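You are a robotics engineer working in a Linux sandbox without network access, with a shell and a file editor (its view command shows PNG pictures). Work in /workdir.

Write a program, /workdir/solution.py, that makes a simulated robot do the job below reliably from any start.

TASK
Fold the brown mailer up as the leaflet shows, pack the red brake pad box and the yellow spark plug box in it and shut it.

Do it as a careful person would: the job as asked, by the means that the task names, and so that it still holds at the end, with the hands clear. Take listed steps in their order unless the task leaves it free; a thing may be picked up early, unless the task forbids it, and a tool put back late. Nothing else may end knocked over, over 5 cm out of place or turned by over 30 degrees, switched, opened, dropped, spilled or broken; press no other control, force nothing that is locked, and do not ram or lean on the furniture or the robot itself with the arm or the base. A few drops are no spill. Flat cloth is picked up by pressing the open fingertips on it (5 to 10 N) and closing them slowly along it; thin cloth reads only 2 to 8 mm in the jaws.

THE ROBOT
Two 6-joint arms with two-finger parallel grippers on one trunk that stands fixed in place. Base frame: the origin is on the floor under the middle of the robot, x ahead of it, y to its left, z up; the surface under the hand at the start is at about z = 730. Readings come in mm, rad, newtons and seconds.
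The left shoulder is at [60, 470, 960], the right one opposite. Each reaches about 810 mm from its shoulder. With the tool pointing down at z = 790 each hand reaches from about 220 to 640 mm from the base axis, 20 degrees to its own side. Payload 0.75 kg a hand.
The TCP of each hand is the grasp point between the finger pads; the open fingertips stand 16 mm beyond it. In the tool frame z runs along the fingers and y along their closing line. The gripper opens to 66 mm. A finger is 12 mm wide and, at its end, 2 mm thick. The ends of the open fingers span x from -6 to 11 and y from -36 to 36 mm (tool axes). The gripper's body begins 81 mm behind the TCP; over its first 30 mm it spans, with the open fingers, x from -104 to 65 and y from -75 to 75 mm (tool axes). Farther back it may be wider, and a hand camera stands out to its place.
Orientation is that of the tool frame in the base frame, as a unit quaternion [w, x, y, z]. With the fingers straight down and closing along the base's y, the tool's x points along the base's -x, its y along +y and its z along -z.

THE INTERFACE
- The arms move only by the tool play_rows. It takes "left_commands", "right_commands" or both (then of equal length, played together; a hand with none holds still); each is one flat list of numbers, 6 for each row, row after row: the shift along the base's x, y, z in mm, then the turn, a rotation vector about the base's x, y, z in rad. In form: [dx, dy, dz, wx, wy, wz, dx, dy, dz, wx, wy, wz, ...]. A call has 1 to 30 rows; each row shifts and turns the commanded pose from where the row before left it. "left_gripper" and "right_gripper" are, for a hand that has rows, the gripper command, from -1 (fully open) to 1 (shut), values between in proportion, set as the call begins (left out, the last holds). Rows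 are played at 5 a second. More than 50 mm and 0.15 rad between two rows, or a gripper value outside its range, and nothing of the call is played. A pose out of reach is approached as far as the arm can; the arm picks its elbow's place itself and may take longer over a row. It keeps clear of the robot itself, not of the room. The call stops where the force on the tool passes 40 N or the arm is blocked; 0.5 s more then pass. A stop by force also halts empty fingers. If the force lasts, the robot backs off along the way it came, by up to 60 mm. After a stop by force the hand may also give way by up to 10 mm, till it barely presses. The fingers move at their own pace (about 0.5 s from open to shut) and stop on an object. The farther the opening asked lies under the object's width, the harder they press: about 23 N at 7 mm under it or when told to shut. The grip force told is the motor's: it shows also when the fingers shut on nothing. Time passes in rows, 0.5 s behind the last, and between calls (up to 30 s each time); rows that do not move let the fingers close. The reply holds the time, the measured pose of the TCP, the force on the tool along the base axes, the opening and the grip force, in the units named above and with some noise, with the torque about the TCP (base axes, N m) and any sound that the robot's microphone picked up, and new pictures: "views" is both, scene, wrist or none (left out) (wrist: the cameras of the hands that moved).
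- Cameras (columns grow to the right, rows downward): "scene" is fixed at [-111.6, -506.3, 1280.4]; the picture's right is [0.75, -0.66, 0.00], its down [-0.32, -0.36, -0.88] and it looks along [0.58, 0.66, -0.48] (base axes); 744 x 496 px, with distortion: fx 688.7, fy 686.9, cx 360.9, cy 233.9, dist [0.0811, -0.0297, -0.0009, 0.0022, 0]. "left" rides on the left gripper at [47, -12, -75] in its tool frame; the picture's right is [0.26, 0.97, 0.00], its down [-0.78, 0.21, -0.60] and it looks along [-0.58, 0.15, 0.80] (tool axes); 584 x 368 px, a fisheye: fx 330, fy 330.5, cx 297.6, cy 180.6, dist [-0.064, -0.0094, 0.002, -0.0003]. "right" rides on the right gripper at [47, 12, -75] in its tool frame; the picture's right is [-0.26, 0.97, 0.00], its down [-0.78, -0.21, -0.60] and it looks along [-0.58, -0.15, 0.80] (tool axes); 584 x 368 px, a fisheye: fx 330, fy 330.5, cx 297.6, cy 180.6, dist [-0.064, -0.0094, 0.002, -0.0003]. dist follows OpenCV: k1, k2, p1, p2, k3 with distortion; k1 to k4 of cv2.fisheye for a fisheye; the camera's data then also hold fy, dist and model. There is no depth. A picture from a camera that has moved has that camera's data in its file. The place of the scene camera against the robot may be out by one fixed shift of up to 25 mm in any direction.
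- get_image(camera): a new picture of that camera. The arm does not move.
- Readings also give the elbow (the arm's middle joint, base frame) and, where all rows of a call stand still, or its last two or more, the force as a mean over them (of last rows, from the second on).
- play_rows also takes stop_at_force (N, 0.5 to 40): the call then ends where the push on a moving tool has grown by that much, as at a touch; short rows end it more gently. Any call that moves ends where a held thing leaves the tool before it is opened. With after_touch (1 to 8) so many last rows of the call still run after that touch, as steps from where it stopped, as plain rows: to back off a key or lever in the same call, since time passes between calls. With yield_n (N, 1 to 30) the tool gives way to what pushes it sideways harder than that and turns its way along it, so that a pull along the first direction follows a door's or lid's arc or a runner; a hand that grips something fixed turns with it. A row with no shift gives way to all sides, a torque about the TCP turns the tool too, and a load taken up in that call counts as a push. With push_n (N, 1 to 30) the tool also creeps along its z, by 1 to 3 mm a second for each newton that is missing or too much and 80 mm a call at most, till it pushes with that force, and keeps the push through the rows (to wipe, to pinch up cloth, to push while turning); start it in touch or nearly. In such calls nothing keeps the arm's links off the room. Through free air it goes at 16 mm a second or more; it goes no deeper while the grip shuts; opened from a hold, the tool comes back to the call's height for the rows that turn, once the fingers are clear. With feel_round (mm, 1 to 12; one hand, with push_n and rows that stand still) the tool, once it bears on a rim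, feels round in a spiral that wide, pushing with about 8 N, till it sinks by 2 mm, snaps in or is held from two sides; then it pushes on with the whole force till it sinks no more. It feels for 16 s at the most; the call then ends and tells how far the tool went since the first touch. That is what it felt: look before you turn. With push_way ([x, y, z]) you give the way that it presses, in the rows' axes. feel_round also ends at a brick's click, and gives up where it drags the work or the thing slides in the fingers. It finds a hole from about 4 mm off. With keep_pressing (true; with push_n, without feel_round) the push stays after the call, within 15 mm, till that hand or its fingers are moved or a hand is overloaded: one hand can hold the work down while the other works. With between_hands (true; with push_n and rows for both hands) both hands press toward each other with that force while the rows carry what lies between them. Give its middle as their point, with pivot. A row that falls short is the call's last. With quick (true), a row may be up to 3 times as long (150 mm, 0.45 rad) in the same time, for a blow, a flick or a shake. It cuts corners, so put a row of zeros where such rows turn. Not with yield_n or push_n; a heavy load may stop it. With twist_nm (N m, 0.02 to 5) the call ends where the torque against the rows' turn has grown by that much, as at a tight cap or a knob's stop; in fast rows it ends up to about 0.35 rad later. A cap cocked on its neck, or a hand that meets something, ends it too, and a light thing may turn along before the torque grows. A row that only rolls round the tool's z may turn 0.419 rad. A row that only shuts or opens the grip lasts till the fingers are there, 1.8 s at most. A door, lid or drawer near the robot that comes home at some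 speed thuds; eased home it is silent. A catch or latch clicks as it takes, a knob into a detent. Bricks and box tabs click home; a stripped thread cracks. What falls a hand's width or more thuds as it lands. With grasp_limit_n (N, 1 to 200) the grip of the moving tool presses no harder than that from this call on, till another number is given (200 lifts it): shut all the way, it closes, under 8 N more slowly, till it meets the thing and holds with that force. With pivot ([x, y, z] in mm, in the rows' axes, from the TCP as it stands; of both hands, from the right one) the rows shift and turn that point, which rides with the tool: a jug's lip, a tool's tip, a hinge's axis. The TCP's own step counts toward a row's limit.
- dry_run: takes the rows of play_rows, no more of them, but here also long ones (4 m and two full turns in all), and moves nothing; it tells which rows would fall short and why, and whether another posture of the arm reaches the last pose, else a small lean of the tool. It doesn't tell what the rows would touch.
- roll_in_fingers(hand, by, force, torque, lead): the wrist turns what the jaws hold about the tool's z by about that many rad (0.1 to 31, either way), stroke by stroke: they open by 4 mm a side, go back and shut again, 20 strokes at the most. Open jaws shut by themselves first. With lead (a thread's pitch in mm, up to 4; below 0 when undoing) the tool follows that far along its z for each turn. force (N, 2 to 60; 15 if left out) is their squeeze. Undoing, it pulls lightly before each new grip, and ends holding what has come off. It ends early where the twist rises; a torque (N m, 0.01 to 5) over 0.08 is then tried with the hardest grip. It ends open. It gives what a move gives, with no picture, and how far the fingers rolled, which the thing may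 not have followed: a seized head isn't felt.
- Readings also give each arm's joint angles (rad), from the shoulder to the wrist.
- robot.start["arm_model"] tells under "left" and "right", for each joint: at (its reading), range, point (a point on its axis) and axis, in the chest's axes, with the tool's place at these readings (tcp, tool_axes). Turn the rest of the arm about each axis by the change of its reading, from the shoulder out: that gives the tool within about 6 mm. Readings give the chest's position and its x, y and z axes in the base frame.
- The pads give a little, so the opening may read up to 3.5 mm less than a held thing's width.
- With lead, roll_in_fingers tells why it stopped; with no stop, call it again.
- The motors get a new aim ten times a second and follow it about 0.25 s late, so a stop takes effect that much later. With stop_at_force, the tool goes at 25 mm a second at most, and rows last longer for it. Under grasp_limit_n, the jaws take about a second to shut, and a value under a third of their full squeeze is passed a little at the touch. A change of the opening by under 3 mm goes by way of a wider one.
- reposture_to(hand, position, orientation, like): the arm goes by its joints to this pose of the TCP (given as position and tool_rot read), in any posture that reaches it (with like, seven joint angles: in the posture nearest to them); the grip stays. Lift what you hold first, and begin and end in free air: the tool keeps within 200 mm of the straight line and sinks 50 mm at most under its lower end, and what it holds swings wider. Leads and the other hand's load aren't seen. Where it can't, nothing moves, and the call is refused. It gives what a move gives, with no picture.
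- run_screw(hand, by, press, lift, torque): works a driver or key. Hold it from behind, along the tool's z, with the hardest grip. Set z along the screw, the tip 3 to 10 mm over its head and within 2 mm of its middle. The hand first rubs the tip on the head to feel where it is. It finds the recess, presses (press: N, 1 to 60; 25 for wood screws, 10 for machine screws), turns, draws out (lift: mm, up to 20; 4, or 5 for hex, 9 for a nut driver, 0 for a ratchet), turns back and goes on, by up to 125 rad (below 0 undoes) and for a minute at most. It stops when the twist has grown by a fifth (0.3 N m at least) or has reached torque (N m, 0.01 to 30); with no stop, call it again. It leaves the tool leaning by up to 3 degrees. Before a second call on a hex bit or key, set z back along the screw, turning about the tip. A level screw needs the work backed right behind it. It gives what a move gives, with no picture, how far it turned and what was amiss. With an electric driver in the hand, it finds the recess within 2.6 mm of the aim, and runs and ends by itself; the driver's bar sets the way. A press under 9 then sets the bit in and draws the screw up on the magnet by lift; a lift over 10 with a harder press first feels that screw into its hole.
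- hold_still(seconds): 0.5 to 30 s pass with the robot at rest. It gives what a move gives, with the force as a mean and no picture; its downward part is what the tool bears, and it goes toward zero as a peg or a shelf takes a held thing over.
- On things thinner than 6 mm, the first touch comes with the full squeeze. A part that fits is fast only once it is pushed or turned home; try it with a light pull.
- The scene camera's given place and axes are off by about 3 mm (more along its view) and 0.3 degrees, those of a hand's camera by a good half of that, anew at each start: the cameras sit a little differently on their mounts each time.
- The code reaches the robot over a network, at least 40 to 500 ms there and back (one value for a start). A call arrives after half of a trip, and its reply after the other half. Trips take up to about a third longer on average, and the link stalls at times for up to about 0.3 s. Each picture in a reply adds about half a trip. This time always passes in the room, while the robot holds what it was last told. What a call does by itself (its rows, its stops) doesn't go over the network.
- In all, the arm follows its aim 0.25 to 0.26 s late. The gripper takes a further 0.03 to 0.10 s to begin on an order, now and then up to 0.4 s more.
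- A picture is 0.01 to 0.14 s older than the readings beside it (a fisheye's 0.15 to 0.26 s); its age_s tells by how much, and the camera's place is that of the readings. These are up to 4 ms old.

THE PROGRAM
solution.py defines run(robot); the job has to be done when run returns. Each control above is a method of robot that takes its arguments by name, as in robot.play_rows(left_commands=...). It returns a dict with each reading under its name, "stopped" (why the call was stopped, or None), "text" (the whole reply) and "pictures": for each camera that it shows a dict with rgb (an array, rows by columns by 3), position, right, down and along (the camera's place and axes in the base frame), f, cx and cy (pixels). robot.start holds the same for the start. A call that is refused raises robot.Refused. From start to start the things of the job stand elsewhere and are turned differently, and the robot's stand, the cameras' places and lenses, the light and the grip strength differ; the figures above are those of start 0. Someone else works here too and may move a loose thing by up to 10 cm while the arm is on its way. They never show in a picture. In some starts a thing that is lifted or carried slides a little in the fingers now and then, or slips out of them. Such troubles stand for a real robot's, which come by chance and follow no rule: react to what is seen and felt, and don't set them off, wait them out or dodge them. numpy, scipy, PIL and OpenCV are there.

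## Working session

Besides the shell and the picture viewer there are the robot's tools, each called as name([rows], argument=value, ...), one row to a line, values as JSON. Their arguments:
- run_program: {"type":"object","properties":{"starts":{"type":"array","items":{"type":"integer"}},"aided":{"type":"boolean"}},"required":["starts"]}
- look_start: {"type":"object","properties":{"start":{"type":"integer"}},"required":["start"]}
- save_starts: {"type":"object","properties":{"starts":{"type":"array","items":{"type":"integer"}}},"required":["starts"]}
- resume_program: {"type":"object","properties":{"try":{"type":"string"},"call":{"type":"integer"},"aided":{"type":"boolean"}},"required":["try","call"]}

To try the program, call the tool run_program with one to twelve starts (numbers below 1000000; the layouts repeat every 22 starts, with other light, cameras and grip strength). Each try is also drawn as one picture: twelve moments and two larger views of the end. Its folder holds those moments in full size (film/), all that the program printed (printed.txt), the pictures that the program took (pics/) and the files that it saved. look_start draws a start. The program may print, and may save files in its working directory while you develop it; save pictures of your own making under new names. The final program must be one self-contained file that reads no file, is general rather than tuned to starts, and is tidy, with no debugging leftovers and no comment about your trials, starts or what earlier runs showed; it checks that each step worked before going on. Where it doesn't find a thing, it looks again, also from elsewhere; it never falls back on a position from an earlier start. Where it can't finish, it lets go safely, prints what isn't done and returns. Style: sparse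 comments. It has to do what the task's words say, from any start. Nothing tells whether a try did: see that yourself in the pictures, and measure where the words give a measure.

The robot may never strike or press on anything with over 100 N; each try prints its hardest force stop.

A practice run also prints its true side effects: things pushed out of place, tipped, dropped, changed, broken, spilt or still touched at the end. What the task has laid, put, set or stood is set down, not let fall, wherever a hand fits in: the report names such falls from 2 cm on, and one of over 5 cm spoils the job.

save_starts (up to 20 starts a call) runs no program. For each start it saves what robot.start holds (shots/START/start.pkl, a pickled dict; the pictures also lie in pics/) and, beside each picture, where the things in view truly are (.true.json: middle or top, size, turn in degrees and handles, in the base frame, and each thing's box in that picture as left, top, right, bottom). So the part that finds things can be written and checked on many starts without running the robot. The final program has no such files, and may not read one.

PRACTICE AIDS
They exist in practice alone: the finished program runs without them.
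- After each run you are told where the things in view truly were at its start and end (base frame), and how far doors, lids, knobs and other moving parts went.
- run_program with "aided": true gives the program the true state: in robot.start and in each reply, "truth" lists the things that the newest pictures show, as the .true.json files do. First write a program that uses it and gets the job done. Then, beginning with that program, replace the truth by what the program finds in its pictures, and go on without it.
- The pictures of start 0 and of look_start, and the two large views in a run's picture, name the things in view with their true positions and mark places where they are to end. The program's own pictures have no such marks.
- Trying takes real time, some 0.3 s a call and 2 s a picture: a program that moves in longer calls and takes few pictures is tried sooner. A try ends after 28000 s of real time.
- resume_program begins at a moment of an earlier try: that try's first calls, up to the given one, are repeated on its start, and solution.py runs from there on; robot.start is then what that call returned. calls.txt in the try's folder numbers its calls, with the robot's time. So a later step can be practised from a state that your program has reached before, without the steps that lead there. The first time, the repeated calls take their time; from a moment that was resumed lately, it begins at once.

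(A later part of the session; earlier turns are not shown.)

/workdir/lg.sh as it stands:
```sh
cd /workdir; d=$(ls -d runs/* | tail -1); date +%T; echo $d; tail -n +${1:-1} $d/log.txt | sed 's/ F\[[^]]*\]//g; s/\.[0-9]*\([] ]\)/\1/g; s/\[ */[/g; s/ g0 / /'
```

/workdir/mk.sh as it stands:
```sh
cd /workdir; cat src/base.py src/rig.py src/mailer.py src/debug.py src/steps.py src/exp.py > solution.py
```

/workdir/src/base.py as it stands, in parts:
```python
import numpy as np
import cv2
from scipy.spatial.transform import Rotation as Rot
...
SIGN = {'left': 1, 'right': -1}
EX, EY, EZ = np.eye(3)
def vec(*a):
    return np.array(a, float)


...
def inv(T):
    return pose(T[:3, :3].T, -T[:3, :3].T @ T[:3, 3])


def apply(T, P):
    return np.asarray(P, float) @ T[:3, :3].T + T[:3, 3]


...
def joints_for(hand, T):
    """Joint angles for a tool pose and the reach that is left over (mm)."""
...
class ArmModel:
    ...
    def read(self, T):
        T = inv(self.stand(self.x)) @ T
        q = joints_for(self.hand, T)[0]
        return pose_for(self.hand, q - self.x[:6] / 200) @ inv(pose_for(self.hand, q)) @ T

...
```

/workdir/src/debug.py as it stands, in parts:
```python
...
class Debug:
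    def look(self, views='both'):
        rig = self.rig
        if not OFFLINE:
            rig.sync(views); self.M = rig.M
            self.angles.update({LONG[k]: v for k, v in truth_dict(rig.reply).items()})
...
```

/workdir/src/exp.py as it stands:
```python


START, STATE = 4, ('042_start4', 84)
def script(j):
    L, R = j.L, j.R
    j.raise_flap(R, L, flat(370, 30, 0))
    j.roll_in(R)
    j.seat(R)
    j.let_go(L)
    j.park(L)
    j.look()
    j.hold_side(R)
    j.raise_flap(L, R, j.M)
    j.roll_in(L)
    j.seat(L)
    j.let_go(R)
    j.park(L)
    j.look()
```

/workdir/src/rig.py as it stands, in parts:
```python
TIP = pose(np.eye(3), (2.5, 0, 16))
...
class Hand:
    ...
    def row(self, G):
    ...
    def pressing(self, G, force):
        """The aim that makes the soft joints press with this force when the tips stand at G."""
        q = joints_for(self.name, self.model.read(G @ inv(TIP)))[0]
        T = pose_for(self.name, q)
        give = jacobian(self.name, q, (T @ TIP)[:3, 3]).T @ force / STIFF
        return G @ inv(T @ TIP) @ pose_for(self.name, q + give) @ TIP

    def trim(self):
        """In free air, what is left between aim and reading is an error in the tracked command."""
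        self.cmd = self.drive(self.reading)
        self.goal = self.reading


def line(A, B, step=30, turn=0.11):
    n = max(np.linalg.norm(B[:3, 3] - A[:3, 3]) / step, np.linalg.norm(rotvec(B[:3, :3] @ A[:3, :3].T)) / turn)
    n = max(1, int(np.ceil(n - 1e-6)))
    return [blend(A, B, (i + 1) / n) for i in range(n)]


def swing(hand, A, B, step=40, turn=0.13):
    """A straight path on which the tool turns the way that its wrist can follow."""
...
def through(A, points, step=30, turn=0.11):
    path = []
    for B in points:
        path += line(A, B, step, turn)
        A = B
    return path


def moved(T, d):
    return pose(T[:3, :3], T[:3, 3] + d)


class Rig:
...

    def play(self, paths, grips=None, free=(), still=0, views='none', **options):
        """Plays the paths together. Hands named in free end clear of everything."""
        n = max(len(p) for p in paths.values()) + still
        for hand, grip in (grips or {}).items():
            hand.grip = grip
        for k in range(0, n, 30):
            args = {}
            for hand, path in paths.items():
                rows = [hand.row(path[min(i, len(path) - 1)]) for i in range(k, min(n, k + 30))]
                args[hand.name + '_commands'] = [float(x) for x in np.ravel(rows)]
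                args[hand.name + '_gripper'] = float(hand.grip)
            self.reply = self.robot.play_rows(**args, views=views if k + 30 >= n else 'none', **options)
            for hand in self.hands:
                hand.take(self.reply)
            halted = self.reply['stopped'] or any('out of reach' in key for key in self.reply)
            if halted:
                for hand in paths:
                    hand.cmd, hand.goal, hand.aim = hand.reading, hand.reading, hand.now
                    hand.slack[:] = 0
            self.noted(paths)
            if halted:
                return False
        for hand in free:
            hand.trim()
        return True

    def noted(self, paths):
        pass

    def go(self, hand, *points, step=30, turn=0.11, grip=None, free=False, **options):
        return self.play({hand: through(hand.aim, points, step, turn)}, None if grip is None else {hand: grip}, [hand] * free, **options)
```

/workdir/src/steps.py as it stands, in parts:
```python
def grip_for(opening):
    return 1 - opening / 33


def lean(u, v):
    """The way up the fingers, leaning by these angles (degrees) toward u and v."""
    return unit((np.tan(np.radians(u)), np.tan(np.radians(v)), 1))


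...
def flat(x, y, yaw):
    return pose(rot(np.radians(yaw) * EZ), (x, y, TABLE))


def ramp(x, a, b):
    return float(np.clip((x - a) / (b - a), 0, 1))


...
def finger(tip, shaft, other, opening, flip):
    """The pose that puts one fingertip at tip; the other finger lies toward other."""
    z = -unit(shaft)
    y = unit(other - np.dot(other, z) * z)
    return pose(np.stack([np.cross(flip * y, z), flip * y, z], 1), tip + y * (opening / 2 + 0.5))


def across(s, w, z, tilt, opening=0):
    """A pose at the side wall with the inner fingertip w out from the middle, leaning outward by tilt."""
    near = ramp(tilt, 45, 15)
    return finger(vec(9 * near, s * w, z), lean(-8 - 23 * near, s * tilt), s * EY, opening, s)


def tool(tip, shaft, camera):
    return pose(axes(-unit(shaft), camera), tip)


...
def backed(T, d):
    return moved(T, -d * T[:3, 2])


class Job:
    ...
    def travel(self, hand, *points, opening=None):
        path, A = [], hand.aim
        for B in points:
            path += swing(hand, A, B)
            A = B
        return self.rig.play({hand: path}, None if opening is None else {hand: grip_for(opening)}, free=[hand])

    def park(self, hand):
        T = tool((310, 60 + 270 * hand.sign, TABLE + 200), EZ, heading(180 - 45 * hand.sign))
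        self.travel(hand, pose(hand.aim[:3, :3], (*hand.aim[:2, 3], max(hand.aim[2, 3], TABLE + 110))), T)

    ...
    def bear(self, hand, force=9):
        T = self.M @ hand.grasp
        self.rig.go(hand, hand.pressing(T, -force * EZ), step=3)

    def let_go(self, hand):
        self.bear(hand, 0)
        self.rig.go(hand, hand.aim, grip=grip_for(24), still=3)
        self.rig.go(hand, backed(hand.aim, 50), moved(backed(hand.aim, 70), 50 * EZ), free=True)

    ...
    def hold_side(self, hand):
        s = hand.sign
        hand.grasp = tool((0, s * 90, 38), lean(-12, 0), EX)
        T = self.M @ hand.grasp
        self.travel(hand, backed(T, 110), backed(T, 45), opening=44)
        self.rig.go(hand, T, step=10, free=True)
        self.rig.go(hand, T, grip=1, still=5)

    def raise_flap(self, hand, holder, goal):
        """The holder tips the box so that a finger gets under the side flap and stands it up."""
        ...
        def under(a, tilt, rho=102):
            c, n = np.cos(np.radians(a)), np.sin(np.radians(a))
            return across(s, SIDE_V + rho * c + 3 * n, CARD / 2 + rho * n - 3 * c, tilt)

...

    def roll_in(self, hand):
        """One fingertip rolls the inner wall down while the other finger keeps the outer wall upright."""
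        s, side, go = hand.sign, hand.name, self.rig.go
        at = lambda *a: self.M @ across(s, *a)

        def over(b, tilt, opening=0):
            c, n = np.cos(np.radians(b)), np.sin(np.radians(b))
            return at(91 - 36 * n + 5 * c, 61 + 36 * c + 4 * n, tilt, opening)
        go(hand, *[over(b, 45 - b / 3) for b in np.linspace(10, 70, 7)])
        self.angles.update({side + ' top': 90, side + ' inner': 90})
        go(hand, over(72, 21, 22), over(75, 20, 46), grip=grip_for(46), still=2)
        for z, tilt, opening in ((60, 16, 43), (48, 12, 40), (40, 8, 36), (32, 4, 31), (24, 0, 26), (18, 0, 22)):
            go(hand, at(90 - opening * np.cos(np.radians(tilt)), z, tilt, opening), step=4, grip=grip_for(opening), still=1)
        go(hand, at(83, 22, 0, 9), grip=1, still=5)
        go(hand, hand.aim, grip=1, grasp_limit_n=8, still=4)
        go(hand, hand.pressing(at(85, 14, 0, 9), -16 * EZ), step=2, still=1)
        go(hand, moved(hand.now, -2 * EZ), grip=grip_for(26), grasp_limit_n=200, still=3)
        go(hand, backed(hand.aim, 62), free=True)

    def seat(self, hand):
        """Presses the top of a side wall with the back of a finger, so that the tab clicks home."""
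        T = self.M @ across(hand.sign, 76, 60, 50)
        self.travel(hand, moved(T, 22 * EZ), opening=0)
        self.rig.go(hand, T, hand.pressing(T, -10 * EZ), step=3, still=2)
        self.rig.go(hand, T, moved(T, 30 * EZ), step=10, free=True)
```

resume_program(try="042_start4", call=84, aided=true)

```text
start 4: the program ran to its end; ended at 394 s after 60 calls; force stops 1, the hardest at 40 N; side effects: none; picture: runs/045_start4/film.png
truly, at the start (base frame, mm): brown mailer middle [306.0, 24.0, 731.0], turned -98.0 degrees; red brake pad box middle [545.0, -137.0, 741.0], turned 14.0 degrees; brown mailer inside top [310.0, 24.0, 733.0], turned -98.0 degrees; yellow spark plug box middle [524.0, -251.0, 741.0], turned 76.0 degrees; round orange lens middle [405.0, -300.0, 754.0], turned -90.0 degrees; round orange lens middle [305.0, -300.0, 754.0], turned -90.0 degrees; chrome reflector bowl middle [370.0, -385.0, 741.0], turned -90.0 degrees; blue jet kit box middle [324.0, -230.0, 739.0], turned -90.0 degrees; large white bulb middle [280.0, -417.0, 757.0], turned -90.0 degrees; brown mailer left outer wall middle [324.0, 146.0, 731.0], turned to -0.0 degrees (shut 90.0, open 0.0); brown mailer left back ear middle [400.0, 124.0, 731.0], turned to 0.0 degrees (shut 90.0, open 0.0); brown mailer back wall middle [386.0, 13.0, 731.0], turned to -0.0 degrees (shut 90.0, open 0.0); black lamp housing middle [485.0, -435.0, 744.0], turned -90.0 degrees; brown mailer left wall top middle [328.0, 178.0, 731.0], turned to -0.0 degrees (shut 90.0, open 0.0); red reflector button middle [360.0, -457.0, 737.0], turned -90.0 degrees; brown mailer left front ear middle [244.0, 147.0, 731.0], turned to -0.0 degrees (shut 90.0, open 0.0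)
truly, at the end (base frame, mm): brown mailer middle [406.0, 24.0, 731.0], turned -94.0 degrees; red brake pad box middle [545.0, -137.0, 741.0], turned 14.0 degrees; brown mailer inside top [410.0, 24.0, 733.0], turned -94.0 degrees; yellow spark plug box middle [524.0, -251.0, 741.0], turned 76.0 degrees; brown mailer right lid wing middle [453.0, -82.0, 840.0], turned to -1.3 degrees (shut 90.0, open 0.0); brown mailer tuck flap middle [460.0, 20.0, 915.0], turned to -0.9 degrees (shut 90.0, open 0.0); brown mailer right wall top middle [400.0, -66.0, 790.0], turned to 81.5 degrees (shut 90.0, open 0.0); brown mailer lid middle [459.0, 21.0, 839.0], turned to 0.5 degrees (shut 90.0, open 0.0); brown mailer right inner wall middle [400.0, -62.0, 762.0], turned to 97.7 degrees (shut 90.0, open 0.0); brown mailer right outer wall middle [400.0, -69.0, 761.0], turned to 89.6 degrees (shut 90.0, open 0.0); brown mailer front wall middle [354.0, 27.0, 760.0], turned to 88.9 degrees (shut 90.0, open 0.0); brown mailer back wall middle [458.0, 21.0, 761.0], turned to 88.8 degrees (shut 90.0, open 0.0); brown mailer left lid wing middle [466.0, 123.0, 840.0], turned to 0.2 degrees (shut 90.0, open 0.0); brown mailer left front ear middle [382.0, 122.0, 760.0], turned to 72.5 degrees (shut 90.0, open 0.0); brown mailer left inner wall middle [415.0, 171.0, 780.0], turned to 28.0 degrees (shut 90.0, open 0.0); blue jet kit box middle [324.0, -230.0, 739.0], turned -90.0 degrees
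truly, parts that move: brown mailer left outer wall turns from 90 (shut) to 0 (open) degrees: -0 at the start, -0 to 90.5 on the way, 14.3 at the end; brown mailer left back ear turns from 90 (shut) to 0 (open) degrees: 0 at the start, 0 to 90.4 on the way, 81.1 at the end; brown mailer back wall turns from 90 (shut) to 0 (open) degrees: -0 at the start, -0 to 92.7 on the way, 88.8 at the end; brown mailer left wall top turns from 90 (shut) to 0 (open) degrees: -0 at the start, -0 to 99.5 on the way, 57.2 at the end; brown mailer left front ear turns from 90 (shut) to 0 (open) degrees: -0 at the start, -0 to 90.1 on the way, 72.5 at the end; brown mailer front wall turns from 90 (shut) to 0 (open) degrees: 88.6 at the start, 81.1 to 88.9 on the way, 88.9 at the end; brown mailer right inner wall turns from 90 (shut) to 0 (open) degrees: 0 at the start, 0 to 112.8 on the way, 97.7 at the end; brown mailer right wall top turns from 90 (shut) to 0 (open) degrees: 0 at the start, 0 to 92.1 on the way, 81.5 at the end
```

```bash
cd /workdir; sh lg.sh
```

```text
20:49:49
runs/045_start4
85 raise_flap l [48 80 78] d[2 1 1] o2 g33  M387,151,759 -1 t13 B=90 lbe=81 lfe=79 lid=2 lo=7 rbe=77 rfe=78 ro=-2
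86 raise_flap r [0 -243 47] d[-1 1 3] o0 g25  M388,151,759 -1 t13 F=84
87 raise_flap r [1 -211 34 ] d[0 -2 -1] o0 g26  M388,152,759 -1 t13
88 both l [50 70 70 ] d[3 4 0] o2 g34 | r [1 -189 48 ] d[1 -1 -2] o0 g25  M387,150,733 0 t1 B=89 lo=1 rbe=78 ri=9 ro=22 rt=10
89 bear l [50 70 68 ] d[14 -2 18] o2 g33  M385,151,731 0 t0 lid=4 ri=10 rt=11
90 raise_flap r [6 -105 102] d[3 -2 -1] o0 g26  M384,152,732 0 t0 B=90 rbe=88 rfe=87 ri=7 ro=78 rt=8
91 bear l [48 70 73] d[5 3 4] o2 g33  M390,149,736 -1 t3 lid=2 ri=5 ro=81 rt=6
92 both l [50 70 69] d[2 3 0] o2 g33 | r [5 -102 99] d[2 -1 -3] o0 g26  M369,34,734 -1 t1 rfe=88 ri=4 rt=4
93 bear l [47 69 67] d[12 -5 21] o2 g33  M366,36,731 -2 t0 B=93 lid=0 rw=-5
94 roll_in r [20 -70 76] d[5 -3 0] o0 g26  M365,39,731 -3 t0 B=91 lid=3 rbe=90 rfe=90 ri=12 ro=90 rt=51 rw=-2
95 roll_in r [20 -83 69] d[0 4 2] o46 g1  M364,39,731 -3 t0 ri=11 ro=89 rt=62
96 roll_in r [22 -77 58 ] d[2 0 3] o43  rfe=91 ri=20 rt=76
97 roll_in r [20 -75 48] d[0 3 3] o41  F=81 rfe=92 ri=35 rt=80
98 roll_in r [23 -76 47] d[4 4 9] o36 g1  rfe=94 ri=38 ro=90 rt=82
99 roll_in r [27 -81 46] d[11 2 15] o29 g3  M366,39,732 -2 t0 lid=1 rfe=91 ri=43 ro=88 rt=87
100 roll_in r [31 -84 46] d[17 2 22] o26 g1  M367,39,732 -1 t0 rfe=89 ri=45 rt=91
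101 roll_in r [31 -84 45] d[18 4 28] o22 g4  rfe=93 ri=49 ro=90 rt=92
102 roll_in r [30 -89 32] d[5 7 10] o9 g33  M361,40,731 -4 t0 rfe=90 ri=113 rt=67
103 roll_in r [30 -89 32] d[6 7 11] o9 g9  M361,40,732 -4 t0
104 roll_in r [18 -90 11] d[12 22 25] o10 g6  heard:click M360,39,731 -5 t0 F=84 lid=3 ri=100 rt=81
105 roll_in r [19 -88 13] d[2 2 5] o26  M360,39,732 -4 t0
106 roll_in r [-11 -92 60] d[0 1 -3] o26  
107 seat r [-4 -87 71] d[0 0 0] o0 g26 stopped in row 7 (right hand): the held thing left the tool; the commanded  M360,36,732 -3 t0 ri=101 rt=78
108 seat r [15 -84 63] d[6 9 24] o0 g26  M359,36,732 -3 t0 ri=98 ro=90 rt=82
109 seat r [19 -79 101] d[3 2 12] o0 g26  
110 bear l [47 72 93 ] d[12 -8 23] o2 g33  M383,19,761 0 t5 lid=0
111 let_go l [41 77 94] d[13 -8 24] o24  M386,18,731 -2 t0
112 let_go l [36 143 168] d[11 -8 24] o24  tuck=-1
113 park l [-86 309 200] d[1 0 1] o24  
114 look l [-87 310 199] d[0 1 -1] o24  
115 hold_side r [-8 -91 85] d[2 -1 3] o44  
116 hold_side r [-2 -88 38] d[-1 2 0] o44  
117 hold_side r [-2 -90 37] d[0 2 0] o8 g33  M388,20,732 -2 t0
118 raise_flap r [-1 -89 37] d[-1 -1 -5] o8 g33  M387,15,752 -2 t12
119 raise_flap l [-2 242 45] d[0 0 1] o0 g25  M387,14,752 -2 t12 li=1 lt=1
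120 raise_flap l [-2 206 35] d[-1 -1 0] o0 g25  M387,14,752 -2 t13
121 both r [-1 -90 38] d[2 -1 0] o8 g33 | l [-2 188 47] d[2 4 -2] o0 g25  M390,17,733 -2 t1 B=90 li=10 lo=22 lt=11 rt=82
122 bear r [-1 -90 37] d[11 3 13] o8 g33  M390,17,733 -3 t1
123 raise_flap l [-3 100 102] d[2 3 -1] o0 g25  lbe=89 lfe=88 li=6 lo=82 lt=7
124 roll_in l [3 61 78 ] d[2 1 1] o0 g26  M391,17,732 -3 t0 lbe=90 lfe=90 li=10 lo=90 lt=60
125 roll_in l [6 75 73] d[1 -5 6] o46  M390,17,731 -3 t0 lbe=88 lfe=88 lo=80 lt=74
126 roll_in l [8 64 69] d[3 -6 14] o43  M391,17,731 -3 t0 lbe=90 lfe=90 li=2 lo=90 lt=93
127 roll_in l [13 64 67] d[9 -8 23] o40 g1  M391,17,731 -4 t0 li=5 lt=95
128 roll_in l [13 65 66] d[11 -8 28] o37 g1  li=6 lt=98
129 roll_in l [14 68 64] d[13 -9 34] o31 g2  M391,16,731 -4 t0 lt=100
130 roll_in l [15 70 65] d[0 0 0] o27 g2 stopped in row 3 (left hand): the force on the tool passed its limit at 40  M393,16,731 -5 t0 li=4 lt=98
131 roll_in l [3 61 44] d[3 -19 26] o21  M391,17,732 -4 t0 F=86 li=50 lo=90 lt=99
132 roll_in l [2 69 36] d[-4 -15 15] o0 g25  M386,21,732 -4 t0 li=52
133 roll_in l [2 69 37 ] d[-4 -15 15] o0 g26  
134 roll_in l [-1 65 29] d[9 -30 40] o0 g26  M385,23,732 -4 t0
135 roll_in l [-4 53 38] d[-3 -11 11] o26  M385,24,733 -3 t0 B=89 li=49 lo=89 lt=97
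136 roll_in l [-38 69 90 ] d[1 -4 9] o26  M391,18,732 -4 t0 lfe=84 li=29 lo=56 lt=63
137 seat l [-17 76 82 ] d[-3 -1 0] o0 g26  M396,15,732 -5 t0 lbe=84 lfe=81 li=31 lo=41 lt=66
138 seat l [-12 88 48] d[9 1 9] o0 g26  M394,16,732 -5 t0 lbe=81 lfe=72 li=42 lo=5 lt=90
139 seat l [-9 80 88] d[3 3 -1] o0 g26  lfe=72 li=28 lo=14 lt=57
140 bear r [-2 -90 51] d[13 6 13] o8 g33  M405,24,747 -3 t3
141 let_go r [-3 -89 53] d[14 7 15] o25  M406,24,731 -4 t0 rt=82
142 let_go r [-18 -91 171] d[13 6 15] o25  F=89
143 park l [-115 297 202] d[0 -2 3] o0 g26  
144 look l [-116 300 197] d[-1 1 -2] o0 g26  
```

```bash
cd /workdir
python3 - <<'E'
s=open('src/rig.py').read()
s=s.replace("""                for hand in paths:
                    hand.cmd,""","""                for hand in self.hands if self.reply['stopped'] else paths:
                    hand.cmd,""")
open('src/rig.py','w').write(s)
s=open('src/steps.py').read()
i=s.index("def across("); j=s.index("def tool(")
s=s[:i]+'''def across(s, w, z, tilt, opening=0, camera=1):
    """A pose at the side wall with the inner fingertip w out from the middle, leaning outward by tilt."""
    return finger(vec(0, s * w, z), lean(-13 if camera > 0 else -5, s * tilt), s * EY, opening, -s * camera)


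'''+s[j:]
s=s.replace("CARD / 2 + rho * n - 3 * c, tilt)","CARD / 2 + rho * n - 3 * c, tilt, camera=-1)")
s=s.replace('''        self.rig.go(hand, hand.pressing(T, -force * EZ), step=3)
''','''        self.rig.go(hand, hand.pressing(T, -force * EZ), step=3)
        if force:
            self.M = level(hand.now @ inv(hand.grasp), hand.grasp[:3, 3])
''')
s=s.replace('''def ramp(''','''def level(M, point):
    """The frame on the table that agrees with M in heading and in where the point lies."""
    yaw = np.degrees(np.arctan2(M[1, 0] - M[0, 1], M[0, 0] + M[1, 1]))
    return flat(*(apply(M, point) - apply(flat(0, 0, yaw), point))[:2], yaw)


def ramp(''')
i=s.index("    def roll_in(")
s=s[:i]+'''    def roll_in(self, hand):
        """One fingertip rolls the inner wall down while the other finger keeps the outer wall upright."""
        s, side, go = hand.sign, hand.name, self.rig.go
        at = lambda *a: self.M @ across(s, *a)

        def over(b, tilt, opening):
            c, n = np.cos(np.radians(b)), np.sin(np.radians(b))
            return at(91 - 36 * n + 5 * c, 61 + 36 * c + 4 * n, tilt, opening)
        self.rig.play({hand: swing(hand, hand.aim, over(0, 27, 0))}, free=[hand])
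        go(hand, over(10, 27, 28), grip=grip_for(28), step=8)
        go(hand, over(20, 27, 56), grip=grip_for(56), step=8)
        go(hand, *[over(b, 29 - b / 9, 56) for b in np.linspace(30, 100, 8)])
        self.angles.update({side + ' top': 90, side + ' inner': 90})
        for w, z, tilt, opening in ((53, 50, 13, 44), (55, 41, 8, 37), (60, 32, 4, 31), (65, 24, 0, 26), (69, 19, 0, 22)):
            go(hand, at(w, z, tilt, opening), step=4, grip=grip_for(opening), still=1)
        go(hand, at(83, 22, 0, 9), grip=1, still=5)
        go(hand, hand.aim, grip=1, grasp_limit_n=8, still=4)
        go(hand, hand.pressing(at(85, 16, 0, 9), -13 * EZ), step=2, still=1)
        go(hand, moved(hand.now, -2 * EZ), grip=grip_for(26), grasp_limit_n=200, still=3)
        go(hand, backed(hand.aim, 70), free=True)

    def seat(self, hand):
        """Presses the top of a side wall with the back of a finger, so that the tab clicks home."""
        T = self.M @ across(hand.sign, 76, 60, 50, camera=-1)
        self.travel(hand, moved(T, 22 * EZ), opening=0)
        self.rig.go(hand, T, hand.pressing(T, -10 * EZ), step=3, still=2)
        self.rig.go(hand, T, moved(T, 30 * EZ), step=10, free=True)
'''
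open('src/steps.py','w').write(s)
E
sed -i '/j.seat/d' src/exp.py
sh mk.sh;  python3 tmp/off.py 4 r v
```

```text
both:590<raise_flap [r rail/right_inner -4] [r d405/tuck -11]
bear:542<raise_flap [l rail/left_wing 4]
roll_in:614<script [l limit6 0]
roll_in:615<script [l limit6 -4]
roll_in:616<script [l limit6 -3]
roll_in:617<script [l limit6 -1]
roll_in:620<script [hands rail/rail 16]
bear:542<let_go [l rail/left_wing 4]
time 126
```

```bash
cd /workdir; cat > tmp/j6.py <<'E'
exec(open('/workdir/tmp/chk.py').read())
exec(open('/workdir/src/steps.py').read())
for h,cy in (('right',30),('left',30),('right',10),('left',10)):
  for cx in (370,400):
    s=SIGN[h]
    for tilt in (27,22,17):
        q,sp=joints_for(h,flat(cx,cy,0)@across(s,90,97,tilt,56)@inv(TIP)); q2,sp2=joints_for(h,flat(cx,cy,0)@across(s,83,14,0,9)@inv(TIP))
        print(h,cx,cy,tilt,np.degrees(q[3:]),round(sp),round(sp2))
E
python3 tmp/j6.py
```

```text
right 370 30 27 [  26.   20. -159.] 211 119
right 370 30 22 [  11.   25. -143.] 199 119
right 370 30 17 [   2.   30. -132.] 187 119
right 400 30 27 [  27.   23. -161.] 190 103
right 400 30 22 [  13.   28. -147.] 179 103
right 400 30 17 [   3.   33. -137.] 167 103
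left 370 30 27 [  39.   19. -177.] 252 169
left 370 30 22 [  20.   22. -157.] 242 169
left 370 30 17 [   7.   26. -142.] 231 169
left 400 30 27 [  37.   22. -178.] 229 150
left 400 30 22 [  21.   25. -160.] 219 150
left 400 30 17 [   8.   29. -147.] 209 150
right 370 10 27 [  31.   20. -165.] 225 136
right 370 10 22 [  14.   24. -147.] 214 136
right 370 10 17 [   3.   29. -135.] 202 136
right 400 10 27 [  30.   23. -166.] 203 119
right 400 10 22 [  15.   26. -151.] 193 119
right 400 10 17 [   5.   31. -140.] 182 119
left 370 10 27 [  35.   19. -171.] 239 153
left 370 10 22 [  17.   22. -152.] 228 153
left 370 10 17 [   5.   27. -139.] 216 153
left 400 10 27 [  34.   22. -172.] 216 135
left 400 10 22 [  18.   25. -155.] 207 135
left 400 10 17 [   7.   30. -143.] 196 135
```

```bash
cd /workdir; sed -i 's/over(0, 27, 0)/over(0, 20, 0)/; s/over(10, 27, 28)/over(10, 20, 28)/; s/over(20, 27, 56)/over(20, 20, 56)/; s/over(b, 29 - b \/ 9, 56)/over(b, 20, 56)/' src/steps.py; sh mk.sh;  python3 tmp/off.py 4 r v
```

```text
both:590<raise_flap [r rail/right_inner -4] [r d405/tuck -11]
bear:542<raise_flap [l rail/left_wing 4]
roll_in:620<script [hands rail/rail 16]
bear:542<let_go [l rail/left_wing 4]
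time 126
```

resume_program(try="042_start4", call=84, aided=true)

```text
start 4: the program ran to its end; ended at 382 s after 59 calls; force stops 0; side effects: none; picture: runs/046_start4/film.png
truly, at the start (base frame, mm): brown mailer middle [306.0, 24.0, 731.0], turned -98.0 degrees; red brake pad box middle [545.0, -137.0, 741.0], turned 14.0 degrees; brown mailer inside top [310.0, 24.0, 733.0], turned -98.0 degrees; yellow spark plug box middle [524.0, -251.0, 741.0], turned 76.0 degrees; round orange lens middle [405.0, -300.0, 754.0], turned -90.0 degrees; round orange lens middle [305.0, -300.0, 754.0], turned -90.0 degrees; chrome reflector bowl middle [370.0, -385.0, 741.0], turned -90.0 degrees; blue jet kit box middle [324.0, -230.0, 739.0], turned -90.0 degrees; large white bulb middle [280.0, -417.0, 757.0], turned -90.0 degrees; brown mailer left outer wall middle [324.0, 146.0, 731.0], turned to -0.0 degrees (shut 90.0, open 0.0); brown mailer left back ear middle [400.0, 124.0, 731.0], turned to 0.0 degrees (shut 90.0, open 0.0); brown mailer back wall middle [386.0, 13.0, 731.0], turned to -0.0 degrees (shut 90.0, open 0.0); black lamp housing middle [485.0, -435.0, 744.0], turned -90.0 degrees; brown mailer left wall top middle [328.0, 178.0, 731.0], turned to -0.0 degrees (shut 90.0, open 0.0); red reflector button middle [360.0, -457.0, 737.0], turned -90.0 degrees; brown mailer left front ear middle [244.0, 147.0, 731.0], turned to -0.0 degrees (shut 90.0, open 0.0)
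truly, at the end (base frame, mm): brown mailer middle [375.0, 101.0, 731.0], turned -91.0 degrees; red brake pad box middle [545.0, -137.0, 741.0], turned 14.0 degrees; brown mailer inside top [379.0, 101.0, 733.0], turned -91.0 degrees; yellow spark plug box middle [524.0, -251.0, 741.0], turned 76.0 degrees; brown mailer right inner wall middle [373.0, -58.0, 774.0], turned to 58.6 degrees (shut 90.0, open 0.0); brown mailer right lid wing middle [444.0, -3.0, 838.0], turned to -1.3 degrees (shut 90.0, open 0.0); brown mailer right front ear middle [339.0, 2.0, 761.0], turned to 62.9 degrees (shut 90.0, open 0.0); brown mailer right wall top middle [373.0, -52.0, 745.0], turned to 14.0 degrees (shut 90.0, open 0.0); brown mailer right back ear middle [409.0, 6.0, 763.0], turned to 76.6 degrees (shut 90.0, open 0.0); brown mailer right outer wall middle [373.0, -21.0, 737.0], turned to 11.7 degrees (shut 90.0, open 0.0); brown mailer tuck flap middle [458.0, 100.0, 912.0], turned to -0.0 degrees (shut 90.0, open 0.0); brown mailer lid middle [445.0, 100.0, 838.0], turned to 0.8 degrees (shut 90.0, open 0.0); brown mailer left lid wing middle [447.0, 203.0, 838.0], turned to 0.4 degrees (shut 90.0, open 0.0); brown mailer front wall middle [320.0, 102.0, 760.0], turned to 82.9 degrees (shut 90.0, open 0.0); brown mailer left inner wall middle [378.0, 288.0, 732.0], turned to 0.5 degrees (shut 90.0, open 0.0); brown mailer back wall middle [432.0, 100.0, 760.0], turned to 79.8 degrees (shut 90.0, open 0.0)
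truly, parts that move: brown mailer left outer wall turns from 90 (shut) to 0 (open) degrees: -0 at the start, -0.2 to 6.4 on the way, 0.1 at the end; brown mailer left back ear turns from 90 (shut) to 0 (open) degrees: 0 at the start, 0 to 81 on the way, 80.4 at the end; brown mailer back wall turns from 90 (shut) to 0 (open) degrees: -0 at the start, -0 to 92.7 on the way, 79.8 at the end; brown mailer left wall top turns from 90 (shut) to 0 (open) degrees: -0 at the start, -0 to 0.8 on the way, 0.5 at the end; brown mailer left front ear turns from 90 (shut) to 0 (open) degrees: -0 at the start, -0 to 78.8 on the way, 78.2 at the end; brown mailer left lid wing turns from 90 (shut) to 0 (open) degrees: 0.3 at the start, 0.3 to 0.4 on the way, 0.4 at the end; brown mailer right inner wall turns from 90 (shut) to 0 (open) degrees: 0 at the start, 0 to 102.6 on the way, 58.6 at the end; brown mailer right wall top turns from 90 (shut) to 0 (open) degrees: 0 at the start, -0.7 to 84.6 on the way, 14 at the end
```

```bash
cd /workdir; sh lg.sh 8
```

```text
20:56:30
runs/046_start4
92 both l [50 70 70 ] d[2 2 0] o2 g33 | r [4 -102 101] d[0 -1 -2] o0 g26  M368,34,735 -1 t2 B=90 ri=4 ro=80 rt=10
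93 bear l [47 70 67] d[11 -6 21] o2 g33  M365,36,731 -2 t0 B=93 lid=0 rw=-5
94 roll_in r [7 -102 95] d[3 -2 -2] o0 g26  M363,37,732 -3 t0 ro=81
95 roll_in r [4 -106 92] d[-3 2 0] o28  M363,38,732 -3 t0 B=91 lid=1 rbe=90 rfe=90 ri=1 ro=90 rt=8 rw=-3
96 roll_in r [6 -112 87] d[-2 2 1] o56  ri=4 rt=11 rw=-1
97 roll_in r [8 -84 54] d[0 2 5] o56  M362,38,731 -3 t0 lid=3 ri=22 rt=68
98 roll_in r [7 -77 50] d[0 2 5] o44  ri=34 rt=71
99 roll_in r [6 -76 44] d[0 3 6] o37  ri=44 rt=75
100 roll_in r [5 -79 36] d[-1 2 6] o34 g1  M363,39,731 -3 t0 ri=58 rt=78
101 roll_in r [4 -82 31] d[0 0 0] o26 stopped in row 2 (right hand): the held thing left the tool; the commanded  M364,41,731 -3 t0 ri=70 rt=82
102 roll_in r [4 -83 36] d[3 4 18] o22 g2  M366,40,732 -2 t0 ri=68 ro=89 rt=85
103 roll_in r [4 -89 39 ] d[2 5 17] o12 g28  M365,39,733 -2 t1 ri=98 rt=74
104 roll_in r [4 -89 39] d[3 4 17] o11 g7  ri=102 rt=72
105 roll_in r [2 -89 30] d[12 14 33] o12 g10  M363,38,731 -3 t0
106 roll_in r [0 -84 44] d[2 5 16] o26 g1  M366,39,732 -2 t0 ri=78 ro=86 rt=62
107 roll_in r [-12 -92 110] d[0 2 13] o26  M365,40,732 -3 t1 rbe=87 rfe=81 ri=59 ro=51 rt=47
108 bear l [50 71 76] d[2 -2 7] o2 g33  M365,32,741 -3 t4 B=88 lid=2 rbe=85
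109 let_go l [50 70 79 ] d[3 -3 9] o24  M365,32,731 -2 t0 B=83 rbe=81
110 let_go l [54 135 153] d[3 -1 10] o24  M363,33,731 0 t0 F=83 ro=50
111 park l [-53 296 199] d[1 -1 0] o24  
112 look l [-54 297 199] d[0 1 -1] o24  
113 hold_side r [-5 -87 87] d[4 2 5] o44  
114 hold_side r [-7 -113 40 ] d[1 3 2] o44 g1  M377,58,732 -3 t0 rbe=77 rfe=78 ri=69 ro=18 rt=57
115 hold_side r [-8 -158 41] d[3 0 4] o2 g33  M375,101,732 0 t0 B=80 lid=1 rfe=63 ri=64 ro=-0 rt=26
116 raise_flap r [-9 -166 40] d[0 -1 -2] o2 g32  M371,99,732 0 t0 ri=53 rt=24
117 raise_flap l [-6 169 44] d[0 0 -1] o0 g26  lo=-0 ri=50 rt=26
118 raise_flap l [-7 133 35 ] d[-1 -1 0] o0 g25  
119 both r [-9 -157 41] d[1 0 3] o2 g34 | l [-11 115 50] d[2 0 1] o0 g26  M375,101,732 -1 t0 ri=64 rt=25
120 bear r [-9 -159 38] d[10 3 13] o2 g33  ri=88 rt=0
121 raise_flap l [-8 29 102] d[0 1 -1] o0 g26  
122 bear r [-9 -158 39] d[0 1 2] o2 g33  M375,101,732 -1 t1 ri=82 rt=8
123 both r [-9 -158 39] d[1 0 2] o2 g33 | l [-9 29 101] d[1 1 -2] o0 g26  M375,102,732 0 t1 ri=80 rt=10
124 bear r [-9 -159 38] d[11 4 13] o2 g33  M375,101,732 -1 t0 ri=89 rt=0
125 roll_in l [-7 27 95] d[1 0 -1] o0 g26  
126 roll_in l [-6 34 93 ] d[1 1 1] o28  
127 roll_in l [-5 41 89 ] d[1 1 2] o56  
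128 roll_in l [-6 12 50] d[-1 0 1] o56  
129 roll_in l [-6 5 48] d[0 -1 3] o44  
130 roll_in l [-7 3 41] d[0 -1 3] o37  
131 roll_in l [-7 6 34] d[1 0 4] o31  
132 roll_in l [-7 8 27] d[1 -1 3] o26  
133 roll_in l [-8 10 23] d[0 -1 4] o22  
134 roll_in l [-7 19 22] d[1 1 1] o0 g26  
135 roll_in l [-7 19 22] d[1 1 1] o0 g26  
136 roll_in l [-19 27 4] d[2 -1 3] o0 g26  
137 roll_in l [-18 29 4] d[2 2 2] o26  
138 roll_in l [-32 26 71] d[0 -1 0] o26  
139 bear r [-9 -158 40] d[-1 1 2] o2 g33  M375,101,732 -1 t1 ri=76 rt=13
140 let_go r [-8 -158 40] d[0 1 3] o24  M375,101,731 -1 t0 ri=59 ro=12 rt=14
141 let_go r [-26 -160 149] d[-3 -2 -7] o24  
142 park l [-67 228 201] d[1 0 1] o26  
143 look l [-68 228 201 ] d[0 1 1] o26  
```

```bash
cd /workdir; python3 - <<'E'
import pickle
for r,i in (('046',101),('045',107),('045',130)):
    L=pickle.load(open('/workdir/runs/%s_start4/log.pkl'%r,'rb'))
    print(L[i]['stopped'])
    for k in (i-1,i,i+1): print(k,L[k]['left_position'],L[k]['right_position'],L[k]['right_contact_force'],L[k]['left_contact_force'],L[k]['time_s'])
E
sed -n 100,104p runs/046_start4/calls.txt | cut -c1-420
```

```text
stopped in row 2 (right hand): the held thing left the tool; the commanded pose is now the measured one
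100 [403.7, 115.2, 799.0] [356.3, -38.7, 781.6] [-3.0, -6.8, 3.6] [2.2, -1.5, 20.2] 293.7
101 [404.8, 117.0, 799.0] [357.1, -40.0, 776.4] [5.7, 9.8, -2.8] [-2.8, 0.2, 2.0] 294.8
102 [405.9, 117.7, 799.2] [360.4, -41.3, 782.3] [-5.3, -8.6, 1.4] [-0.9, 0.4, 1.2] 297.1
stopped in row 7 (right hand): the held thing left the tool; the commanded pose is now the measured one
106 [402.2, 114.7, 798.8] [336.5, -47.9, 808.3] [5.0, 9.5, -6.6] [0.9, -1.0, 19.5] 303.3
107 [400.4, 112.7, 798.7] [352.1, -53.0, 816.0] [1.5, 3.9, 0.1] [-1.4, 0.3, 1.1] 305.3
108 [399.9, 112.2, 798.7] [359.7, -54.0, 801.9] [1.8, 4.1, 8.4] [-0.8, 0.2, -0.9] 309.9
stopped in row 3 (left hand): the force on the tool passed its limit at 40 N (the readings are from after the stop); the commanded pose is now the measured one
129 [398.5, 74.2, 811.2] [377.9, -71.0, 782.9] [4.0, 1.6, 14.7] [-12.3, 16.6, 33.4] 357.6
130 [402.3, 75.1, 811.7] [378.1, -71.5, 783.0] [3.4, 5.1, 0.9] [1.9, -4.2, 2.6] 358.8
131 [387.2, 68.4, 790.9] [377.4, -70.4, 783.3] [-2.1, -3.2, -1.2] [0.6, -2.7, 12.0] 362.4
100 293.7 s play_rows
101 294.8 s play_rows
102 297.1 s play_rows
103 299.1 s play_rows
104 300.8 s play_rows
```

```bash
cd /workdir
python3 - <<'E'
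s=open('src/rig.py').read()
i=s.index("    def play("); j=s.index("    def noted(")
s=s[:i]+'''    def play(self, paths, grips=None, free=(), still=0, views='none', **options):
        """Plays the paths together and tells whether they ran through. Hands named in free end clear of everything."""
        n = max(len(p) for p in paths.values()) + still
        rest = {hand: path + path[-1:] * (n - len(path)) for hand, path in paths.items()}
        for hand, grip in (grips or {}).items():
            hand.grip = grip
        while n:
            args = {}
            for hand, path in rest.items():
                args[hand.name + '_commands'] = [float(x) for G in path[:30] for x in hand.row(G)]
                args[hand.name + '_gripper'] = float(hand.grip)
            self.take(self.robot.play_rows(**args, views=views if n <= 30 else 'none', **options))
            stop, played = self.reply['stopped'] or '', min(n, 30)
            if stop or any('out of reach' in key for key in self.reply):
                rest = {hand: rest.get(hand, [hand.aim] * n) for hand in self.hands}
                for hand in self.hands if stop else paths:
                    hand.settle()
                if 'left the tool' not in stop:
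                    self.noted(paths)
                    return False
                played = min(n - 1, int(re.search(r'\\d+', stop).group()))
            self.noted(paths)
            n -= played
            rest = {hand: path[played:] for hand, path in rest.items()}
        for hand in free:
            hand.trim()
        return True

    def take(self, reply):
        self.reply = reply
        for hand in self.hands:
            hand.take(reply)

'''+s[j:]
s=s.replace('''        self.goal = self.reading

''','''        self.goal = self.reading

    def settle(self):
        self.slack[:] = 0
        self.trim()
        self.aim = self.now

''',1)
open('src/rig.py','w').write(s)
s=open('src/base.py').read()
s=s.replace("import numpy as np\n","import re\n\nimport numpy as np\n",1)
open('src/base.py','w').write(s)
s=open('src/steps.py').read()
s=s.replace("((53, 50, 13, 44), (55, 41, 8, 37), (60, 32, 4, 31), (65, 24, 0, 26), (69, 19, 0, 22))","((53, 48, 13, 44), (55, 37, 8, 37), (60, 26, 4, 31), (65, 17, 0, 26), (68, 12, 0, 23))")
s=s.replace("go(hand, at(83, 22, 0, 9), grip=1, still=5)","go(hand, at(83, 15, 0, 9), grip=1, still=5)")
s=s.replace("at(85, 16, 0, 9), -13 * EZ)","at(85, 12, 0, 9), -13 * EZ)")
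open('src/steps.py','w').write(s)
E
grep -n "def settle" -B8 -A6 src/rig.py | head -30; sh mk.sh;  python3 tmp/off.py 4 r v
```

```text
54-        give = jacobian(self.name, q, (T @ TIP)[:3, 3]).T @ force / STIFF
55-        return G @ inv(T @ TIP) @ pose_for(self.name, q + give) @ TIP
56-
57-    def trim(self):
58-        """In free air, what is left between aim and reading is an error in the tracked command."""
59-        self.cmd = self.drive(self.reading)
60-        self.goal = self.reading
61-
62:    def settle(self):
63-        self.slack[:] = 0
64-        self.trim()
65-        self.aim = self.now
66-
67-
68-def line(A, B, step=30, turn=0.11):
both:604<raise_flap [r rail/right_inner -4] [r d405/tuck -11]
bear:556<raise_flap [l rail/left_wing 4]
roll_in:634<script [hands rail/rail 16]
bear:556<let_go [l rail/left_wing 4]
time 127
```

resume_program(try="042_start4", call=84, aided=true)

```text
start 4: the program ran to its end; ended at 384 s after 60 calls; force stops 0; side effects: none; picture: runs/047_start4/film.png
truly, at the start (base frame, mm): brown mailer middle [306.0, 24.0, 731.0], turned -98.0 degrees; red brake pad box middle [545.0, -137.0, 741.0], turned 14.0 degrees; brown mailer inside top [310.0, 24.0, 733.0], turned -98.0 degrees; yellow spark plug box middle [524.0, -251.0, 741.0], turned 76.0 degrees; round orange lens middle [405.0, -300.0, 754.0], turned -90.0 degrees; round orange lens middle [305.0, -300.0, 754.0], turned -90.0 degrees; chrome reflector bowl middle [370.0, -385.0, 741.0], turned -90.0 degrees; blue jet kit box middle [324.0, -230.0, 739.0], turned -90.0 degrees; large white bulb middle [280.0, -417.0, 757.0], turned -90.0 degrees; brown mailer left outer wall middle [324.0, 146.0, 731.0], turned to -0.0 degrees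 (shut 90.0, open 0.0); brown mailer left back ear middle [400.0, 124.0, 731.0], turned to 0.0 degrees (shut 90.0, open 0.0); brown mailer back wall middle [386.0, 13.0, 731.0], turned to -0.0 degrees (shut 90.0, open 0.0); black lamp housing middle [485.0, -435.0, 744.0], turned -90.0 degrees; brown mailer left wall top middle [328.0, 178.0, 731.0], turned to -0.0 degrees (shut 90.0, open 0.0); red reflector button middle [360.0, -457.0, 737.0], turned -90.0 degrees; brown mailer left front ear middle [244.0, 147.0, 731.0], turned to -0.0 degrees (shut 90.0, open 0.0)
truly, at the end (base frame, mm): brown mailer middle [368.0, 106.0, 731.0], turned -89.0 degrees; red brake pad box middle [545.0, -137.0, 741.0], turned 14.0 degrees; brown mailer inside top [372.0, 106.0, 733.0], turned -89.0 degrees; yellow spark plug box middle [524.0, -251.0, 741.0], turned 76.0 degrees; brown mailer right inner wall middle [370.0, -51.0, 775.0], turned to 63.7 degrees (shut 90.0, open 0.0); brown mailer right lid wing middle [441.0, 3.0, 838.0], turned to -0.9 degrees (shut 90.0, open 0.0); brown mailer right front ear middle [334.0, 5.0, 761.0], turned to 62.9 degrees (shut 90.0, open 0.0); brown mailer right back ear middle [404.0, 11.0, 763.0], turned to 76.7 degrees (shut 90.0, open 0.0); brown mailer right outer wall middle [370.0, -16.0, 737.0], turned to 11.8 degrees (shut 90.0, open 0.0); brown mailer tuck flap middle [454.0, 107.0, 911.0], turned to -0.0 degrees (shut 90.0, open 0.0); brown mailer lid middle [440.0, 106.0, 838.0], turned to 0.1 degrees (shut 90.0, open 0.0); brown mailer left lid wing middle [439.0, 209.0, 838.0], turned to 0.8 degrees (shut 90.0, open 0.0); brown mailer front wall middle [313.0, 105.0, 760.0], turned to 82.5 degrees (shut 90.0, open 0.0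); brown mailer left inner wall middle [366.0, 292.0, 732.0], turned to 0.5 degrees (shut 90.0, open 0.0); brown mailer left front ear middle [334.0, 200.0, 762.0], turned to 78.3 degrees (shut 90.0, open 0.0); brown mailer left wall top middle [367.0, 260.0, 732.0], turned to 0.4 degrees (shut 90.0, open 0.0)
truly, parts that move: brown mailer left outer wall turns from 90 (shut) to 0 (open) degrees: -0 at the start, -0.5 to 6.5 on the way, 0.2 at the end; brown mailer left back ear turns from 90 (shut) to 0 (open) degrees: 0 at the start, 0 to 81 on the way, 80.5 at the end; brown mailer back wall turns from 90 (shut) to 0 (open) degrees: -0 at the start, -0 to 92.7 on the way, 79.2 at the end; brown mailer left wall top turns from 90 (shut) to 0 (open) degrees: -0 at the start, -0 to 0.8 on the way, 0.4 at the end; brown mailer left front ear turns from 90 (shut) to 0 (open) degrees: -0 at the start, -0 to 78.8 on the way, 78.3 at the end; brown mailer left lid wing turns from 90 (shut) to 0 (open) degrees: 0.3 at the start, 0.3 to 0.8 on the way, 0.8 at the end; brown mailer right inner wall turns from 90 (shut) to 0 (open) degrees: 0 at the start, 0 to 111.2 on the way, 63.7 at the end; brown mailer right wall top turns from 90 (shut) to 0 (open) degrees: 0 at the start, -0.3 to 86.3 on the way, 14.3 at the end
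```

```bash
cd /workdir; sh lg.sh 13
```

```text
21:01:53
runs/047_start4
97 roll_in r [8 -84 54] d[0 2 5] o56  M363,39,731 -3 t0 lid=2 ri=22 rt=68
98 roll_in r [6 -77 48] d[-1 2 5] o44  ri=38 rt=72
99 roll_in r [5 -76 40 ] d[-1 3 5] o38 g1  ri=50 rt=76
100 roll_in r [5 -78 30] d[0 3 5] o34  M364,40,731 -3 t0 ri=63 rt=80
101 roll_in r [5 -82 25] d[0 0 0] o29 g1 stopped in row 2 (right hand): the held thing left the tool; the commanded  ri=70 rt=83
102 roll_in r [3 -83 22] d[-1 2 5] o26 g1  ri=75 ro=89 rt=84
103 roll_in r [2 -84 15] d[-3 2 3] o23 g1  ri=79 rt=86
104 roll_in r [2 -90 14] d[-2 3 0] o8 g33  M364,38,732 -2 t0 ri=111 ro=90 rt=69
105 roll_in r [3 -90 14] d[-2 2 0] o9 g8  M363,38,732 -2 t0
106 roll_in r [1 -90 12] d[10 12 19] o9 g10  M363,38,731 -3 t0 ri=109 rt=71
107 roll_in r [1 -92 10 ] d[0 -2 0] o26  M363,38,732 -3 t0 ri=106
108 roll_in r [-15 -95 76] d[-3 -3 -2] o26  rt=70
109 bear l [48 71 76 ] d[2 -1 6] o2 g33  M368,33,739 -2 t5 B=89 lid=0 lo=2 rbe=86 rfe=82 ri=63 ro=56 rt=48 rw=-1
110 let_go l [50 71 78] d[3 -1 9] o24  M367,34,731 -2 t0 B=84 lo=0 rbe=81 rfe=81 ro=51
111 let_go l [55 132 139] d[-2 -1 -4] o24  M363,36,731 1 t0 B=83 F=83
112 park l [-44 295 200 ] d[1 0 0] o24  
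113 look l [-45 296 199] d[0 1 0] o24  
114 hold_side r [-6 -87 86] d[3 2 4] o44  
115 hold_side r [-6 -113 39] d[1 -1 1] o44  M374,59,732 -1 t0 rbe=77 rfe=78 ri=73 ro=20 rt=55
116 hold_side r [-7 -157 39] d[3 1 2] o2 g33  M371,105,732 2 t0 B=80 rfe=63 ri=60 ro=0 rt=30
117 raise_flap r [-6 -165 39] d[-1 0 -3] o2 g33  M366,103,732 2 t0 ri=50 rt=27
118 raise_flap l [-4 168 45] d[0 0 0] o0 g26  M366,103,732 1 t0 lo=-0
119 raise_flap l [-5 133 35 ] d[-1 1 0] o0 g26  
120 both r [-6 -157 40] d[0 1 2] o2 g34 | l [-8 114 49] d[-1 0 0] o0 g26  M369,105,732 1 t0 ri=56 rt=33
121 bear r [-7 -159 36] d[8 4 11] o2 g33  M369,104,732 0 t0 ri=88 rt=1
122 raise_flap l [-7 27 103] d[-1 0 0] o0 g25  
123 bear r [-7 -158 38] d[0 2 0] o2 g33  M368,105,732 1 t1 ri=80 rt=10
124 both r [-7 -158 38] d[-2 3 1] o2 g33 | l [-3 26 102] d[1 1 0] o0 g26  M366,107,733 2 t1 ri=76 rt=14
125 bear r [-7 -159 36] d[8 5 11] o2 g33  M370,105,732 0 t0 ri=88 rt=0
126 roll_in l [-8 27 96] d[0 0 0] o0 g26  
127 roll_in l [-6 34 94] d[1 0 2] o28  
128 roll_in l [-5 40 88] d[1 0 2] o56  
129 roll_in l [-4 12 51] d[1 0 2] o56  
130 roll_in l [-5 4 45] d[1 -1 2] o44  
131 roll_in l [-6 3 36] d[1 -1 2] o37  
132 roll_in l [-6 4 27] d[1 -2 3] o31  
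133 roll_in l [-7 7 20 ] d[1 -2 3] o26  
134 roll_in l [-7 9 14] d[0 -1 3] o23  
135 roll_in l [-6 19 15] d[1 0 1] o0 g26  M369,105,732 0 t0
136 roll_in l [-6 19 15] d[1 0 1] o0 g26  
137 roll_in l [-14 24 4] d[5 -4 7] o0 g26  M369,105,731 0 t0
138 roll_in l [-10 25 6] d[5 0 4] o26  M370,104,732 0 t0
139 roll_in l [-27 24 69] d[1 0 -1] o26  
140 bear r [-7 -158 38] d[-1 1 0] o2 g33  M369,105,732 0 t1 ri=77 rt=13
141 let_go r [-7 -157 39] d[-1 2 1] o24  M368,106,731 1 t0 B=79 ri=64 ro=12 rt=14
142 let_go r [-24 -160 152] d[-3 -1 -4] o24  
143 park l [-55 225 200] d[0 0 1] o26  
144 look l [-56 225 200 ] d[0 0 0] o26  
```

```bash
cd /workdir; python3 - <<'E'
s=open('src/steps.py').read()
s=s.replace("go(hand, hand.pressing(at(85, 12, 0, 9), -13 * EZ), step=2, still=1)","go(hand, hand.pressing(at(85, 2, 0, 9), -17 * EZ), step=2, still=1)")
open('src/steps.py','w').write(s)
E
cat > src/exp.py <<'E'


START, STATE = 4, ('047_start4', 105)
def script(j):
    L, R, go = j.L, j.R, j.rig.go
    at = lambda *a: j.M @ across(-1, *a)
    for z, f in ((12, 13), (8, 15), (4, 17), (0, 19)):
        go(R, R.pressing(at(85, z, 0, 9), -f * EZ), step=2, still=1)
    go(R, moved(R.now, -2 * EZ), grip=grip_for(26), grasp_limit_n=200, still=3)
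    go(R, backed(R.aim, 75), free=True)
    j.seat(R)
    j.let_go(L)
    j.park(L)
    j.look()
    j.hold_side(R)
    j.raise_flap(L, R, j.M)
    j.roll_in(L)
    j.seat(L)
    j.let_go(R)
    j.park(L)
    j.look()
E
sh mk.sh
```

```text
(no output)
```

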